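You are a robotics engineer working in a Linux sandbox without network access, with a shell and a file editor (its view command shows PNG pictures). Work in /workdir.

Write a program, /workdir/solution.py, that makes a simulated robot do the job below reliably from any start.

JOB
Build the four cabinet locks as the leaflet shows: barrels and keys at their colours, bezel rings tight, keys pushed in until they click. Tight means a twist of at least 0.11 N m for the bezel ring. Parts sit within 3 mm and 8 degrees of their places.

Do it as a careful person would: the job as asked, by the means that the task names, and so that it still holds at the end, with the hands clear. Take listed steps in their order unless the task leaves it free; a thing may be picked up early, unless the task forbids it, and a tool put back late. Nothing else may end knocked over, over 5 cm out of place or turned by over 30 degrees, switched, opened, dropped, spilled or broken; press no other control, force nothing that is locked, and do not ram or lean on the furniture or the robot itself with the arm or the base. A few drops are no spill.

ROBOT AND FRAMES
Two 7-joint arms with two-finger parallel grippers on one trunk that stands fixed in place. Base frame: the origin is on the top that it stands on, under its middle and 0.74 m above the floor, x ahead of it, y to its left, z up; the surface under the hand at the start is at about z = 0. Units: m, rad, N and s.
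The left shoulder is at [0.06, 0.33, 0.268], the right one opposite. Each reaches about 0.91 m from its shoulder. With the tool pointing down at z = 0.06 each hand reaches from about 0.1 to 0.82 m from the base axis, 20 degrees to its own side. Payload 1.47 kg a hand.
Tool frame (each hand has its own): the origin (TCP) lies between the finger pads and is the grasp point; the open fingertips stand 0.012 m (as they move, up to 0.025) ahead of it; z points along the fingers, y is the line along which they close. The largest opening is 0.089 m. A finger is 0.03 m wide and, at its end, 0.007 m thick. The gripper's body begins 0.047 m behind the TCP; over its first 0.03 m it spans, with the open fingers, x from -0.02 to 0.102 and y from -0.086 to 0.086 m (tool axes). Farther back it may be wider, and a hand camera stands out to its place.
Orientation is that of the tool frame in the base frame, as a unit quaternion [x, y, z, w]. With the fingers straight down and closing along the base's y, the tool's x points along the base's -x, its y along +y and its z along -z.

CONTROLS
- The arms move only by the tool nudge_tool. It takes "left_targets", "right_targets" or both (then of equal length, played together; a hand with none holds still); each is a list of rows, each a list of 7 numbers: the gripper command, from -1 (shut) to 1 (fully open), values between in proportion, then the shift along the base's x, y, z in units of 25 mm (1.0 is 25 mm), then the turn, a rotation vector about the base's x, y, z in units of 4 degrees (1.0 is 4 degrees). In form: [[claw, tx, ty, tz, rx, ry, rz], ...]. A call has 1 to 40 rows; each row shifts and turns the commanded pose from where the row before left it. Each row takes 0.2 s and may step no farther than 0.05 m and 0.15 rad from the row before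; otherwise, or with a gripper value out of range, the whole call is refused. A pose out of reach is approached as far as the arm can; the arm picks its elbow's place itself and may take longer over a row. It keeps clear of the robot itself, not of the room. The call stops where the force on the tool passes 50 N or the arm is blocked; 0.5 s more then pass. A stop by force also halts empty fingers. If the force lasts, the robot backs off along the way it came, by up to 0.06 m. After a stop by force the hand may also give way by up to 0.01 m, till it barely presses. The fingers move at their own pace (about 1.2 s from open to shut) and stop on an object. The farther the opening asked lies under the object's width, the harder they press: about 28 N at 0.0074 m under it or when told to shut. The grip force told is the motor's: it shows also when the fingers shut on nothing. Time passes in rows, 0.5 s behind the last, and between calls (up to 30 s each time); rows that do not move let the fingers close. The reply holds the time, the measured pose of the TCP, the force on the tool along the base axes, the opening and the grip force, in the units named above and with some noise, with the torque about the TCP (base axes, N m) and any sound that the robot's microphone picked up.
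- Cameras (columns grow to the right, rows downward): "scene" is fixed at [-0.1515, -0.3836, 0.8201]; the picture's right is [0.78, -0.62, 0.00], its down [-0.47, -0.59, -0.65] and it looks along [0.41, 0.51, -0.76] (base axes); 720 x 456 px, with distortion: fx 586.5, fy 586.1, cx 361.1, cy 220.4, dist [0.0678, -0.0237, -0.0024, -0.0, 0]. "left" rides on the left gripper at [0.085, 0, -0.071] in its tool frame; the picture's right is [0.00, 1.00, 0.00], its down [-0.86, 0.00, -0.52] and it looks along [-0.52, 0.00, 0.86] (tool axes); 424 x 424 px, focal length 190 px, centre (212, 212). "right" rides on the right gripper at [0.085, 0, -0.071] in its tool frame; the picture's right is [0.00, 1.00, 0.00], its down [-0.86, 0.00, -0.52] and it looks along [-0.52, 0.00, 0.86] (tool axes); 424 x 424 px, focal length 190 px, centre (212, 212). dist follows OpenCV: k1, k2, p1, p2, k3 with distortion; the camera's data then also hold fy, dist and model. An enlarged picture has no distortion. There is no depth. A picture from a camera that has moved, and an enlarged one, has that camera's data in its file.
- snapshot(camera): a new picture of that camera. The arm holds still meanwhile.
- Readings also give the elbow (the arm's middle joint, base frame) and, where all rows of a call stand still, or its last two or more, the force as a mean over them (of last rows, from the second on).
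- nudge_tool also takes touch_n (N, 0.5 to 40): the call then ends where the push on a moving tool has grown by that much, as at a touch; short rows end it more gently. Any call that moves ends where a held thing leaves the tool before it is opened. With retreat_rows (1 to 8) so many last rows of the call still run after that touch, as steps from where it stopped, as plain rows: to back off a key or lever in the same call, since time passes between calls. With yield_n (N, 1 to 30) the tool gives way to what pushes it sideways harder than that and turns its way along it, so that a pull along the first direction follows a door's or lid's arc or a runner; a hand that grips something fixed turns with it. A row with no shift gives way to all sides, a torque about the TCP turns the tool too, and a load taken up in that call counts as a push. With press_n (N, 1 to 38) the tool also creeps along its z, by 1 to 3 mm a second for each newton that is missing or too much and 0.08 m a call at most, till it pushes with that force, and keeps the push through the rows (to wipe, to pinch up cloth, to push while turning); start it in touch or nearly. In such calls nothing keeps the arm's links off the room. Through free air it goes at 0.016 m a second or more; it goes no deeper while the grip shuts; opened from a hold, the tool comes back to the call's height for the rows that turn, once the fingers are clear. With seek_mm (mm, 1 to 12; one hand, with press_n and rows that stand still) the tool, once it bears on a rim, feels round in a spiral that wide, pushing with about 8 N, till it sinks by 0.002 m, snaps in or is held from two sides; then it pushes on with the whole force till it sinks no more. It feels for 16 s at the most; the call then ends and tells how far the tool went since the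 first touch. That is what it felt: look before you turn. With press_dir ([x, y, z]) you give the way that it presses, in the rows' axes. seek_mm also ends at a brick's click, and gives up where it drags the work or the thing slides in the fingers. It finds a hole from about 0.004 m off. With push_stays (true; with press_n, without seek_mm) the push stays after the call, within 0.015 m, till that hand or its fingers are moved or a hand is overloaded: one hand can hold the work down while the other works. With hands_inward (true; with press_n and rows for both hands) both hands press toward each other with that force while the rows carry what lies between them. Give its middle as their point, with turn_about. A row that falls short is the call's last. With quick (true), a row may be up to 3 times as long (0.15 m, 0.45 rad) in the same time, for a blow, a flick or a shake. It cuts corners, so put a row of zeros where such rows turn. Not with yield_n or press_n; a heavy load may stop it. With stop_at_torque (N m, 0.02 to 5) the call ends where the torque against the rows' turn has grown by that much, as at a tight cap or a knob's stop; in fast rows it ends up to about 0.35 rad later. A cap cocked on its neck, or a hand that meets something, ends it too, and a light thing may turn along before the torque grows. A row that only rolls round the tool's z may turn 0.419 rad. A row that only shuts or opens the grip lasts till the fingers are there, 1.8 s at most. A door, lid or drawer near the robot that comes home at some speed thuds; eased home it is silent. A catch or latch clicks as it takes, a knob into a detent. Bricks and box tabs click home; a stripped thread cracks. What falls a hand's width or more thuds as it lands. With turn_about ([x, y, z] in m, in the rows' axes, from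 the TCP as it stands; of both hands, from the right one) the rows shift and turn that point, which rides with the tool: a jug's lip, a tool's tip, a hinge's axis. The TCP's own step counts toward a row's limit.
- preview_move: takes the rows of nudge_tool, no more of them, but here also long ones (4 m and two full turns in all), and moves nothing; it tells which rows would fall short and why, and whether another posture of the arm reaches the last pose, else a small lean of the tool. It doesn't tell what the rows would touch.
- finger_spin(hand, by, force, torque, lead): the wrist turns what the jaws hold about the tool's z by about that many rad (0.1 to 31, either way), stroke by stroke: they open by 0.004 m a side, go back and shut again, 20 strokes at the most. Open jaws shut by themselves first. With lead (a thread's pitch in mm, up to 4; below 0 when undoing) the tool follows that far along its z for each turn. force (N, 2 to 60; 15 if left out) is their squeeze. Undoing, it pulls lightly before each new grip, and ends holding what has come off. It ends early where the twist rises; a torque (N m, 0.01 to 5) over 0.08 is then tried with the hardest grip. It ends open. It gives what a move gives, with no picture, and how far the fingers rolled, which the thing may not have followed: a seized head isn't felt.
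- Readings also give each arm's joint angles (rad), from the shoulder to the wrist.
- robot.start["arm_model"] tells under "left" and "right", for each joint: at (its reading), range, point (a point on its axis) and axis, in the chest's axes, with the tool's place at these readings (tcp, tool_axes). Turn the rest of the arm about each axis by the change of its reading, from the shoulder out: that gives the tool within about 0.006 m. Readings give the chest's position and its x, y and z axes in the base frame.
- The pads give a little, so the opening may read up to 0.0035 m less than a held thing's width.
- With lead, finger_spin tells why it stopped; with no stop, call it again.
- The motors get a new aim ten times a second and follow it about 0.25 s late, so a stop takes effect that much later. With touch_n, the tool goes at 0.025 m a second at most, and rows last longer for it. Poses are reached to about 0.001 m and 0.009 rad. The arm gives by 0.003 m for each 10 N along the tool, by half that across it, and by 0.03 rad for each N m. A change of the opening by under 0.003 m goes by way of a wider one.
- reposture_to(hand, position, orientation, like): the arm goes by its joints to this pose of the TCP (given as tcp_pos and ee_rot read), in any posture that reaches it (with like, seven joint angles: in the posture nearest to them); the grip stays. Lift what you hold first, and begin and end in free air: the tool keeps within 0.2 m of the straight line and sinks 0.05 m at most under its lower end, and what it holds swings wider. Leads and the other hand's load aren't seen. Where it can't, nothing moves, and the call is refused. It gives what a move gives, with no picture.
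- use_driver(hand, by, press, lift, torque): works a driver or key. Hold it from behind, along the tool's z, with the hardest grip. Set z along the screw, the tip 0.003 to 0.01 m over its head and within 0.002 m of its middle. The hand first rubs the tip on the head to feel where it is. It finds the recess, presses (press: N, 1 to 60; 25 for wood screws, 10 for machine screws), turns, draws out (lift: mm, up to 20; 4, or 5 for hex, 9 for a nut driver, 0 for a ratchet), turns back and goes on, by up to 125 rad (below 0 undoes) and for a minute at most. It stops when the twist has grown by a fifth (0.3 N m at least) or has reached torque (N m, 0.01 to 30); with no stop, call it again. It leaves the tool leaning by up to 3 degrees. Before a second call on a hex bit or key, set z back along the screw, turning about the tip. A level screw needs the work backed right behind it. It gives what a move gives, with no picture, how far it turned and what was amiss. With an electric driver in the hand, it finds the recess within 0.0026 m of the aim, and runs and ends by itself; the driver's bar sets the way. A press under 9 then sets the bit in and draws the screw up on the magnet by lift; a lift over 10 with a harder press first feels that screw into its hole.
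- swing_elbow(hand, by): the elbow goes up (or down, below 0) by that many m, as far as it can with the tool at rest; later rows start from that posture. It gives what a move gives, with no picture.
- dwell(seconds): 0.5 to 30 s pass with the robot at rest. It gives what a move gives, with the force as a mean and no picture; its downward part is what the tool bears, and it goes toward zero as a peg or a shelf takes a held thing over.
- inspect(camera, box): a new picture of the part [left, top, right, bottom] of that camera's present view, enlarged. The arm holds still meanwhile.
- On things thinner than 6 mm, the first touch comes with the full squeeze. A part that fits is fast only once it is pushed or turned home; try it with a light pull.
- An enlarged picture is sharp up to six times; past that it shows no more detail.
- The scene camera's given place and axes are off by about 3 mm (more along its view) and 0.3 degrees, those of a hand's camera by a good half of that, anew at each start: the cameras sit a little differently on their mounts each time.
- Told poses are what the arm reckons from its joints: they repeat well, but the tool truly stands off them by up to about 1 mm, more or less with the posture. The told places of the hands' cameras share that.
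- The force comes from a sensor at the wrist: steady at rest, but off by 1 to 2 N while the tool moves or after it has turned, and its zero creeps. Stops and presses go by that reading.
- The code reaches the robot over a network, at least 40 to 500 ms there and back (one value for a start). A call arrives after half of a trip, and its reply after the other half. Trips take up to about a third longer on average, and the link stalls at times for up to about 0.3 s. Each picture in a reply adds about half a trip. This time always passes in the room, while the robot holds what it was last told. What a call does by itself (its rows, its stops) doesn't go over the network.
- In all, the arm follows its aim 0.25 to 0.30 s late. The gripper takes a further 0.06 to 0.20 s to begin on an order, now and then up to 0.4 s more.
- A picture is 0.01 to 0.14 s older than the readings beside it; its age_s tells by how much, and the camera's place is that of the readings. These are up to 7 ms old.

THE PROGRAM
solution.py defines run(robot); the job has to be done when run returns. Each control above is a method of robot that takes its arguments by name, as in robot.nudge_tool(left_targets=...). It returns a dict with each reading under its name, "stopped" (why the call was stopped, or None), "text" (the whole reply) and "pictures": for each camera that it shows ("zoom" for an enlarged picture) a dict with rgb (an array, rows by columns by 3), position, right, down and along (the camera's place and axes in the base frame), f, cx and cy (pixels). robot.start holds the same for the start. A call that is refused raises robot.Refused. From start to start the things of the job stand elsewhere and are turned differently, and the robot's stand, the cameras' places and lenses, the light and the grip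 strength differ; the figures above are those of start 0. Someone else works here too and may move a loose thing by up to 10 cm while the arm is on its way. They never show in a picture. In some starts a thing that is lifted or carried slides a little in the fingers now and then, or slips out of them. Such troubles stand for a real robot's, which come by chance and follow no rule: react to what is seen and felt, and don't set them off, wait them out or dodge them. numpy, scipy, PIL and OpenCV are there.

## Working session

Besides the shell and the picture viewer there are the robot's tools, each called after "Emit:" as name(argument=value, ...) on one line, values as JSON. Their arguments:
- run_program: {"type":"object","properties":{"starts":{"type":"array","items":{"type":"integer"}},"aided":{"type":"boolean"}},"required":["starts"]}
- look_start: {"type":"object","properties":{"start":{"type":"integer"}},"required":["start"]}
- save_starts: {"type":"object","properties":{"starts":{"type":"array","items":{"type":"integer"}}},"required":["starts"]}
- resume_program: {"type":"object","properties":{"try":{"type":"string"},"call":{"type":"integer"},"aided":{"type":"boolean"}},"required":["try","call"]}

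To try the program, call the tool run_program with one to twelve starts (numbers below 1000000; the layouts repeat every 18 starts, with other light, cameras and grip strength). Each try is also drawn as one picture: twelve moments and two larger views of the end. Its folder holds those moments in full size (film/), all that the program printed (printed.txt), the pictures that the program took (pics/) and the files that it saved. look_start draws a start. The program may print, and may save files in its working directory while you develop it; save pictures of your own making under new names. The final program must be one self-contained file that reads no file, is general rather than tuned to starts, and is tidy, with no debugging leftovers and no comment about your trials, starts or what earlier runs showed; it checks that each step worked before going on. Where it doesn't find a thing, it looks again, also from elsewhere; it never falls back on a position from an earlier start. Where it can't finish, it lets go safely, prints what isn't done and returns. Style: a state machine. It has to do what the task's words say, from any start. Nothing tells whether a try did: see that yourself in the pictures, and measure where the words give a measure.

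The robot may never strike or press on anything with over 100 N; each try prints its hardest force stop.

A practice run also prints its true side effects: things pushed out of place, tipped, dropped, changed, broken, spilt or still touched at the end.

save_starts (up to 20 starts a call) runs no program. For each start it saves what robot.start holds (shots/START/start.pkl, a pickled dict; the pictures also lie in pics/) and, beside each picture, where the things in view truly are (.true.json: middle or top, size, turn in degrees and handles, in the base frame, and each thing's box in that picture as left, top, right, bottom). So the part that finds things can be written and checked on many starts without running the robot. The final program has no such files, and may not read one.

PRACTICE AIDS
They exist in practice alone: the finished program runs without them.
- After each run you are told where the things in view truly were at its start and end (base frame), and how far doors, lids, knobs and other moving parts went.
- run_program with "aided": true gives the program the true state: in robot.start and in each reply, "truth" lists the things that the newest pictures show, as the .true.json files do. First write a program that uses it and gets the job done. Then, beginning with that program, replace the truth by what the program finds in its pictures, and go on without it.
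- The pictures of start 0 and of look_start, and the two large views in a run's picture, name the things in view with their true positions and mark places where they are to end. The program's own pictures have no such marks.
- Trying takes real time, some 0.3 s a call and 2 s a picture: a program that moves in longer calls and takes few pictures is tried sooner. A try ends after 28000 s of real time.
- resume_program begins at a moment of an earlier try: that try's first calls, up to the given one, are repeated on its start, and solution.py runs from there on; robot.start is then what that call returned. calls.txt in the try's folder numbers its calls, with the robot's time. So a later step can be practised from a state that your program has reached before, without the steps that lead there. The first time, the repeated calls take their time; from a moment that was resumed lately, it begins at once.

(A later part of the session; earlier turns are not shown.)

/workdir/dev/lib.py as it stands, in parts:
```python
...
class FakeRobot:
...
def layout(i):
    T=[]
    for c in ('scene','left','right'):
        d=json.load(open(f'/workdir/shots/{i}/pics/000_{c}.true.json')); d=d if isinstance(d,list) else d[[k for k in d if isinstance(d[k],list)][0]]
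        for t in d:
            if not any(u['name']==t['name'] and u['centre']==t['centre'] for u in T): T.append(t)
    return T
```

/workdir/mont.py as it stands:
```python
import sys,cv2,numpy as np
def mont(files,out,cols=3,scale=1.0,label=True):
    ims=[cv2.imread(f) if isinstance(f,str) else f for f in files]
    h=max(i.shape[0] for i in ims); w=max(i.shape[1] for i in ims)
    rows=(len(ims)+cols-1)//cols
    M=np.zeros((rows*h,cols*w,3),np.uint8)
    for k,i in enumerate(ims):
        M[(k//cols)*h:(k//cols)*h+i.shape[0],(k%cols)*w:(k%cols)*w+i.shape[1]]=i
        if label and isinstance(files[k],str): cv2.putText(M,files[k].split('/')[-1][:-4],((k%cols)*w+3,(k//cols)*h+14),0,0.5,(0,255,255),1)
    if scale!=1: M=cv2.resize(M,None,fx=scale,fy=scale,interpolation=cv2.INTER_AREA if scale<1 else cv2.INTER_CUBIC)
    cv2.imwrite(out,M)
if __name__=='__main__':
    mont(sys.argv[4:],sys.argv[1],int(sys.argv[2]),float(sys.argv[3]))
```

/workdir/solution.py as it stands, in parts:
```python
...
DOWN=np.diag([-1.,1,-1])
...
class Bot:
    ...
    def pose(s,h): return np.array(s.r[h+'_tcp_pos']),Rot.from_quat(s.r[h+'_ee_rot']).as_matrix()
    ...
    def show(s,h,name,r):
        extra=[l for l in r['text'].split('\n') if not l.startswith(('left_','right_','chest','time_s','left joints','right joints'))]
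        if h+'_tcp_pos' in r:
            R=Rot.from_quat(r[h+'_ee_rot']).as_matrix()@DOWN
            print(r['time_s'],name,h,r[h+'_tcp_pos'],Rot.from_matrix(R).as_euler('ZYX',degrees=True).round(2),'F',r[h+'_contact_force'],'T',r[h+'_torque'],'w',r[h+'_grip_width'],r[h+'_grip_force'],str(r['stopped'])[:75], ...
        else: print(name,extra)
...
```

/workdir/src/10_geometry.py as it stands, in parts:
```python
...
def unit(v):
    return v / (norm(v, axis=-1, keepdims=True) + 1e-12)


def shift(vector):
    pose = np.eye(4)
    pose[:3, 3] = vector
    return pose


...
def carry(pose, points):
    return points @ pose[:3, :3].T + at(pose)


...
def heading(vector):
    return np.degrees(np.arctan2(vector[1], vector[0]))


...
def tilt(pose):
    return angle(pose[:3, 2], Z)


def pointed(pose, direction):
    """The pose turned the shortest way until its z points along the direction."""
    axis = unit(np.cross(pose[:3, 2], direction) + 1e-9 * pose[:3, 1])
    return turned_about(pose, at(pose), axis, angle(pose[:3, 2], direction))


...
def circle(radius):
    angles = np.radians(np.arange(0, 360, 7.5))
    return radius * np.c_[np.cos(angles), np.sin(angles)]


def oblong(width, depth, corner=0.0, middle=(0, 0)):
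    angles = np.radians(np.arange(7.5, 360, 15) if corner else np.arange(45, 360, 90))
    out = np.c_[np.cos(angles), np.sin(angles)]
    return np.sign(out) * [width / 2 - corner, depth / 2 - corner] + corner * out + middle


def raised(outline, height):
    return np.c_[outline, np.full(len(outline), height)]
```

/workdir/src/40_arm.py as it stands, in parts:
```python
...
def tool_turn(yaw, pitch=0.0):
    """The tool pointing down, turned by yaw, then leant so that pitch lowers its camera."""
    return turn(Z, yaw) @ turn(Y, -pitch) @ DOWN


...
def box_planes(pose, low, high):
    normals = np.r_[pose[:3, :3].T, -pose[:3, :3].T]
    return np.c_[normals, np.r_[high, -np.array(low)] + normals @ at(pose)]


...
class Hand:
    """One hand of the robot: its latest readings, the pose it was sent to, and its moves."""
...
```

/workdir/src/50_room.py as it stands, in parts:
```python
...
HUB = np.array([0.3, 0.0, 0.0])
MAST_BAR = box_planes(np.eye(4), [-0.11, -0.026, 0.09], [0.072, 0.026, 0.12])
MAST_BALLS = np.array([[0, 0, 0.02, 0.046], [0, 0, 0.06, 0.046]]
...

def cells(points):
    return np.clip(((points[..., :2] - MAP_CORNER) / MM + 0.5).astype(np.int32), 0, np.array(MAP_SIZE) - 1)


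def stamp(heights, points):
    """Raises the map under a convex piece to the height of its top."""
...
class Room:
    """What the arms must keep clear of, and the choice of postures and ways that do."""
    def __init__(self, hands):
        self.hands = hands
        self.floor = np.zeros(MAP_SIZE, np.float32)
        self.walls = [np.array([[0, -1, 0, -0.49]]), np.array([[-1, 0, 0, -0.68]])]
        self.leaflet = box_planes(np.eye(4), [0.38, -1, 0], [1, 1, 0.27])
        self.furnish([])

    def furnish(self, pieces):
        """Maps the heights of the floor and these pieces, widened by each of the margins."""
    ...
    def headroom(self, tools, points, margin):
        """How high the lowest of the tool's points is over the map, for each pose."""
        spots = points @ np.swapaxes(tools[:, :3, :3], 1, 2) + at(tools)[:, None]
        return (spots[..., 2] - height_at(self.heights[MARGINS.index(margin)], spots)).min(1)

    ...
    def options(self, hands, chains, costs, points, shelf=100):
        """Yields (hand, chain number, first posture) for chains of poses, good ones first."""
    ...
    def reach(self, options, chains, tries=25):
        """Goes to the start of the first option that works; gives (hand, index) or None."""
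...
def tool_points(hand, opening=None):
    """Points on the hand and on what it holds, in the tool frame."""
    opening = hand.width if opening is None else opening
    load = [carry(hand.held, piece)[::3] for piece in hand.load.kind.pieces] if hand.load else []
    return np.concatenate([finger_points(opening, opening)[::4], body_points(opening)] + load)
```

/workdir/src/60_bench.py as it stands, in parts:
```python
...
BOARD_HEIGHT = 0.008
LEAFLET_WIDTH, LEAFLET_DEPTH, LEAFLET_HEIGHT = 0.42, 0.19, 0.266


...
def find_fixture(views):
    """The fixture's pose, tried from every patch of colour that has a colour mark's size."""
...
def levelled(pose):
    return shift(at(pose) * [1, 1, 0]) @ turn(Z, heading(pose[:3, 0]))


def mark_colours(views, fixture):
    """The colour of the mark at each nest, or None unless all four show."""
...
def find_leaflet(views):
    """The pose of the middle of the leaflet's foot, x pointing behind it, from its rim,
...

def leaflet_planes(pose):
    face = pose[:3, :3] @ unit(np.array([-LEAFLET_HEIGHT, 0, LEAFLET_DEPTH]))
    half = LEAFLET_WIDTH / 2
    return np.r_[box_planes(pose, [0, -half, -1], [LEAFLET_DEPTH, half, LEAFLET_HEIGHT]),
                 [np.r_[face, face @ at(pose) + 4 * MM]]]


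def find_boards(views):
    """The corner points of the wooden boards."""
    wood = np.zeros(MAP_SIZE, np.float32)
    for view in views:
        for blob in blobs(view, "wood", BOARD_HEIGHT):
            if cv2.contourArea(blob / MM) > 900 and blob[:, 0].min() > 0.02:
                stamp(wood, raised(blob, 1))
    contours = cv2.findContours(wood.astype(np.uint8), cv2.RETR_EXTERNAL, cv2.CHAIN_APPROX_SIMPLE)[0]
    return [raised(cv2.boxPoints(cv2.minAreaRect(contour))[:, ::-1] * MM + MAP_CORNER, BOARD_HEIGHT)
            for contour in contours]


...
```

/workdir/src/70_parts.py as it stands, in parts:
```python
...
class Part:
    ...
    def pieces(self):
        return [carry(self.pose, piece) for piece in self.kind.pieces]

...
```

```bash
cd /workdir && cat > src/80_scout.py <<'E'
# ---------------------------------------------------------------------------- looking around

TILES = [(x, y) for y in (-0.315, -0.105, 0.105, 0.315) for x in (0.09, 0.29, 0.49)]
WIDER_TILES = [(x, y) for y in (-0.6, -0.42, -0.21, 0, 0.21, 0.42) for x in (0, 0.19, 0.39, 0.58)]


class Scout:
    """Takes the cameras around and keeps track of where things are."""

    def __init__(self, hands):
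        self.hands, self.room = hands, Room(hands)
        self.fixture, self.colours = None, None
        self.parts, self.furniture = [], []

    def refresh(self, *without):
        """Brings the room's map up to date, leaving out some parts."""
        self.room.furnish(self.furniture + [piece for part in self.parts if part not in without
                                            for piece in part.pieces()])

    def photo_from(self, hands, poses, costs, point, field):
        """A view of the point from the best of these tool poses that a hand can reach, or None."""
        poses, hand = np.array(poses), hands[0]
        sight = np.linspace(at(hand.mount), carry(inv(poses[0]), point), 12)[:9]
        points = tool_points(hand, max(h.width for h in hands))
        costs = np.where(self.room.headroom(poses, points, 10) > 0.015, costs, np.inf)
        reached = self.room.reach(self.room.options(hands, poses[:, None], costs, np.r_[points, sight]), poses[:, None])
        return reached and reached[0].photo(point, field)

    def overview(self, spot):
        """A view of the bench around a spot from high above."""
        point, poses, costs = np.r_[spot[:2], 0], [], []
        inward = (HUB - point) / max(norm(HUB - point), 0.25)
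        for lean, roll in itertools.product((0.06, 0.13, 0.22), range(0, 360, 30)):
            way = unit(0.4 * Z + lean * inward)
            poses.append(pointed(shift(point + 0.41 * way) @ tool_turn(roll), -way) @ inv(self.hands[0].mount))
            costs.append(15 * lean + 1.5 * (roll % 90 > 0))
        return self.photo_from(self.hands, poses, costs, point, 0.3)

    def close_look(self, point, hands=None, yaw=None, distance=0.1, field=0.08):
        """A view of a point from near by, if possible with the tool turned to that yaw."""
        poses, costs = [], []
        for way, pitch in itertools.product(range(0, 360, 20), (0, -20, -40, 15)):
            poses.append(shift(point) @ tool_turn(way, pitch) @ shift(-distance * Z))
            costs.append(abs(pitch) / 10 + (0 if yaw is None else abs((way - yaw + 180) % 360 - 180) / 20))
        return self.photo_from(hands or self.hands, poses, costs, point, field)

    def map_bench(self, views):
        """Finds the fixture, the boards and the leaflet; False if the fixture does not show."""
        self.fixture = find_fixture(views)
        self.colours = None if self.fixture is None else mark_colours(views, self.fixture)
        if not self.colours:
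            return False
        for piece in find_boards(views) + [carry(self.fixture, piece) for piece in FIXTURE.pieces()]:
            stamp(self.room.floor, piece)
        for hand in self.hands:
            self.furniture.append(raised(circle(0.065) + hand.arm.shoulder[:2], 0.015))
        x, y, _ = at(self.fixture)
        self.room.walls = [np.array([[0, -1, 0, -y - 0.595]]), np.array([[-1, 0, 0, -x - 0.45]])]
        leaflet = find_leaflet(views)
        self.room.leaflet = (box_planes(np.eye(4), [x + 0.19, -1, 0], [1, 1, LEAFLET_HEIGHT])
                             if leaflet is None else leaflet_planes(leaflet))
        self.refresh()
        return True

    def calibrate(self):
        """Measures how each camera sits on its hand by looking at the fixture from all round."""
        found = []
        for hand in sorted(self.hands, key=lambda hand: -abs(hand.posture - hand.rest).max()):
            views = [self.close_look(at(self.fixture) + 0.016 * Z, [hand], hand.arm.side * yaw, distance, field)
                     for distance, field, yaws in ((0.2, 0.24, (20, 140, 260)), (0.1, 0.13, (260, 140, 20)))
                     for yaw in yaws]
            hand.skew, fixture = calibrate([view for view in views if view], self.fixture)
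            found.append(fixture)
        self.fixture = levelled(np.mean(found, axis=0))


E
cat > dev/collect.py <<'E'
import pickle, time
def run(robot):
    t0=time.time(); log=[]; tag=['']
    op=Hand.photo
    def photo(self,point,field):
        v=op(self,point,field); log.append(dict(tag=tag[0],hand=self.name,rgb=v.rgb,told=v.camera@inv(self.skew),f=v.focal,c=v.centre,screens=v.screens,pose=self.pose,aim=self.aim,q=self.posture,point=point)); return v
    Hand.photo=photo
    orp=Hand.reposture
    def rp(self,pose,posture):
        try: r=orp(self,pose,posture)
        except robot.Refused as e: print('REFUSED',tag[0],self.name,at(pose).round(3),posture.round(2),str(e)[:100]); raise
        if abs(self.posture-posture).max()>0.1 or r: print('OFF',tag[0],self.name,posture.round(2),self.posture.round(2),r)
        return r
    Hand.reposture=rp
    truth=robot.start['truth']
    H=[Hand(robot,n) for n in HANDS]; S=Scout(H)
    try:
        tag[0]='survey'; V=[S.overview(t) for t in TILES]; print('tiles',sum(v is not None for v in V),time.time()-t0); V=[v for v in V if v]
        print(S.map_bench(V)); tag[0]='calib'; S.calibrate()
        for t in sorted(truth,key=lambda t:t['centre'][1]):
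            if 'leaf' in t['name']: continue
            tag[0]=t['name']; P=np.array(t['centre'])+[0,0,.015*('key' in t['name'])]
            if not S.close_look(P): print('NOLOOK',t); continue
            h=[h for h in H if h.name==log[-1]['hand']]
            S.close_look(P,h,heading(-h[0].pose[:3,0])+(90 if h[0].posture[6]*h[0].arm.side<0 else -90))
        tag[0]='false'
        for d in ((0,.03,.02),(0,-.09,.02),(.035,.02,.02),(-.03,.08,.02),(.0,-.2,.02),(.12,-.17,.015)):
            S.close_look(at(S.fixture)+d)
    finally:
        pickle.dump((truth,log,{h.name:h.skew for h in H},S.fixture),open('log.pkl','wb')); print('wall',time.time()-t0,len(log))
E
cat src/[0-8]*.py dev/collect.py > solution.py
cat > dev/fake.py <<'E'
# kinematic stand-in for the robot, to try the planner offline
def fake(i,verbose=False):
    r=FakeRobot(i); H=[Hand(r,n) for n in HANDS]; S=Scout(H); S.moves=[]
    def rp(self,pose,posture):
        self.pose=self.aim=pose; self.posture=posture; S.moves.append((self.name,pose,posture))
        if verbose: print('   rep',self.name,at(pose),posture.round(2))
    Hand.reposture=rp; Hand.photo=lambda self,p,f:(self.name,self.pose,self.posture)
    return H,S
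def fake_bench(i,S,ly=0):
    T=layout(i); N=['green key','red key','blue key','yellow key']; k=[t for t in T if t['name'] in N][0]
    x=k['centre'][0]+0.051-0.054*N.index(k['name']); y=k['centre'][1]+.2645
    g=globals(); old={n:g[n] for n in('find_fixture','mark_colours','find_boards','find_leaflet')}
    g['find_fixture']=lambda v:shift([x,y,0]); g['mark_colours']=lambda v,f:list(COLOURS)
    g['find_boards']=lambda v:[raised(oblong(.228,.128,0,(x+.029,y+s*.235)),.008) for s in(-1,1)]
    g['find_leaflet']=lambda v:shift([x+.205,y+ly,0]); S.map_bench([]); g.update(old)
    return T
E
cat > /tmp/t.py <<'E'
exec(open('/workdir/dev/lib.py').read()); exec(open('/workdir/dev/fake.py').read())
for i in (7,8,12,15,17):
    H,S=fake(i); t=time.time()
    V=[S.overview(t) for t in TILES]; print(i,[v and (v[0][0],int(tilt(v[1]@H[0].mount@DOWN)),int(heading(v[1][:3,1]))) for v in V],len(S.moves),round(time.time()-t,1))
    T=fake_bench(i,S); t=time.time(); n=len(S.moves)
    print('  ',[(lambda v:v and (v[0][0],int(tilt(v[1]@DOWN))))(S.close_look(np.array(x['centre']))) for x in sorted(T,key=lambda t:t['centre'][1])],len(S.moves)-n,round(time.time()-t,1))
E
python3 /tmp/t.py
```

```text
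7 [('l', 28, 93), ('r', 8, 0), None, ('r', 8, 0), ('r', 3, -89), None, ('r', 8, 0), ('r', 3, -89), None, ('r', 28, -93), ('r', 18, -90), None] 12 1.5
   [('r', 0), ('r', 0), ('r', 0), ('r', 0), ('r', 0), ('r', 0), ('r', 0), ('r', 0), ('r', 0), ('l', 0), ('l', 0), ('l', 0), ('l', 0), ('r', 0), ('r', 0), ('r', 0)] 21 2.4
8 [('r', 28, -86), ('r', 8, -89), None, ('r', 8, 0), ('r', 3, -89), None, ('r', 8, 0), ('r', 3, -89), None, ('r', 28, -93), ('r', 18, -89), None] 9 1.3
   [('l', 0), ('l', 0), ('l', 0), ('l', 0), ('l', 0), ('l', 0), ('l', 0), ('l', 0), ('l', 0), ('l', 0), ('l', 0), ('r', 0), ('l', 0), ('l', 0), ('l', 0), ('l', 15)] 19 2.3
12 [('r', 28, -3), ('r', 8, -89), None, ('r', 8, 0), ('r', 3, -89), None, ('r', 8, 0), ('r', 3, -89), None, ('r', 28, -93), ('r', 18, -90), None] 9 1.4
   [('r', 0), ('r', 0), ('r', 0), ('r', 0), ('r', 0), ('r', 0), ('r', 0), ('r', 0), ('r', 0), ('r', 15), ('r', 0), ('r', 0), ('r', 0), ('l', 0), ('r', 15), ('l', 0)] 19 2.5
15 [('r', 28, -86), ('r', 8, -89), None, ('r', 8, 0), ('r', 3, -89), None, ('r', 8, 0), ('r', 3, -89), None, ('r', 28, -93), ('l', 8, -179), None] 12 1.8
   [('r', 0), ('r', 0), ('r', 15), ('r', 0), ('r', 15), ('r', 0), ('r', 0), ('r', 0), ('r', 0), ('r', 0), ('r', 0), ('r', 0), ('l', 15), ('l', 0), ('l', 0), ('l', 0)] 21 2.5
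17 [('r', 28, -86), ('r', 8, -89), None, ('r', 8, 0), ('r', 3, -89), None, ('r', 8, 0), ('r', 3, -90), None, ('r', 28, -93), ('r', 18, -90), None] 10 1.2
   [('r', 0), ('r', 0), ('r', 0), ('r', 0), ('r', 0), ('r', 0), ('r', 0), ('r', 0), ('r', 0), ('r', 0), ('r', 0), ('r', 15), ('l', 0), ('l', 0), ('l', 0), ('l', 0)] 18 2.0
```

```bash
cd /workdir && python3 - <<'E'
p='src/60_bench.py'; s=open(p).read()
a=s.index('def leaflet_planes'); b=s.index('def find_boards')
s=s[:a]+s[b:]
s=s.replace("LEAFLET_WIDTH, LEAFLET_DEPTH, LEAFLET_HEIGHT = 0.42, 0.19, 0.266\n","")
open(p,'w').write(s)
p='src/50_room.py'; s=open(p).read()
s=s.replace('''def cells(points):''','''def leaflet_planes(pose, width=LEAFLET_WIDTH):
    """The wedge that the leaflet's stand takes up behind the middle of its foot."""
    face = pose[:3, :3] @ unit(np.array([-LEAFLET_HEIGHT, 0, LEAFLET_DEPTH]))
    return np.r_[box_planes(pose, [0, -width / 2, -1], [LEAFLET_DEPTH, width / 2, LEAFLET_HEIGHT]),
                 [np.r_[face, face @ at(pose) + 4 * MM]]]


def cells(points):''').replace("MAST_BAR = ","LEAFLET_WIDTH, LEAFLET_DEPTH, LEAFLET_HEIGHT = 0.42, 0.19, 0.266\nMAST_BAR = ")
s=s.replace("box_planes(np.eye(4), [0.38, -1, 0], [1, 1, 0.27])","leaflet_planes(shift(0.39 * X), 2)")
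open(p,'w').write(s)
p='src/80_scout.py'; s=open(p).read()
s=s.replace("""(box_planes(np.eye(4), [x + 0.19, -1, 0], [1, 1, LEAFLET_HEIGHT])
                             if leaflet is None else leaflet_planes(leaflet))""","leaflet_planes(shift((x + 0.17) * X), 2) if leaflet is None else leaflet_planes(leaflet)").replace("12)[:9]","12)[:8]")
open(p,'w').write(s)
E
python3 /tmp/t.py | grep -v '^ '; cat src/[0-8]*.py dev/collect.py > solution.py
```

```text
7 [('r', 18, 178), ('r', 8, -89), ('r', 18, -91), ('r', 8, 0), ('r', 3, 0), ('r', 15, 1), ('r', 8, 0), ('r', 3, 0), ('r', 15, 0), ('r', 28, 3), ('r', 18, 0), ('l', 18, 178)] 14 1.0
8 [('r', 18, 91), ('r', 8, 0), ('r', 18, 1), ('r', 8, 0), ('r', 3, 0), ('r', 15, 1), ('r', 8, 0), ('r', 3, 0), ('r', 15, 0), ('r', 28, 3), ('r', 18, 0), ('l', 18, 178)] 14 1.0
12 [('r', 18, 91), ('r', 8, 0), ('r', 18, 1), ('r', 8, 0), ('r', 3, 0), ('r', 15, 0), ('r', 8, 0), ('r', 3, 0), ('r', 15, 0), ('r', 28, 3), ('r', 18, 0), ('l', 18, 178)] 14 1.0
15 [('r', 18, 91), ('r', 8, 0), ('r', 18, 1), ('r', 8, 0), ('r', 3, 0), ('r', 15, 0), ('r', 8, 0), ('r', 3, 0), ('r', 15, 0), ('r', 28, 3), ('l', 8, -179), ('l', 18, 178)] 15 1.0
17 [('r', 18, 91), ('r', 8, 0), ('r', 18, 1), ('r', 8, 0), ('r', 3, 0), ('r', 15, 0), ('r', 8, 0), ('r', 3, 0), ('r', 15, 0), ('r', 28, 3), ('r', 18, 0), ('l', 18, 178)] 15 1.1
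```

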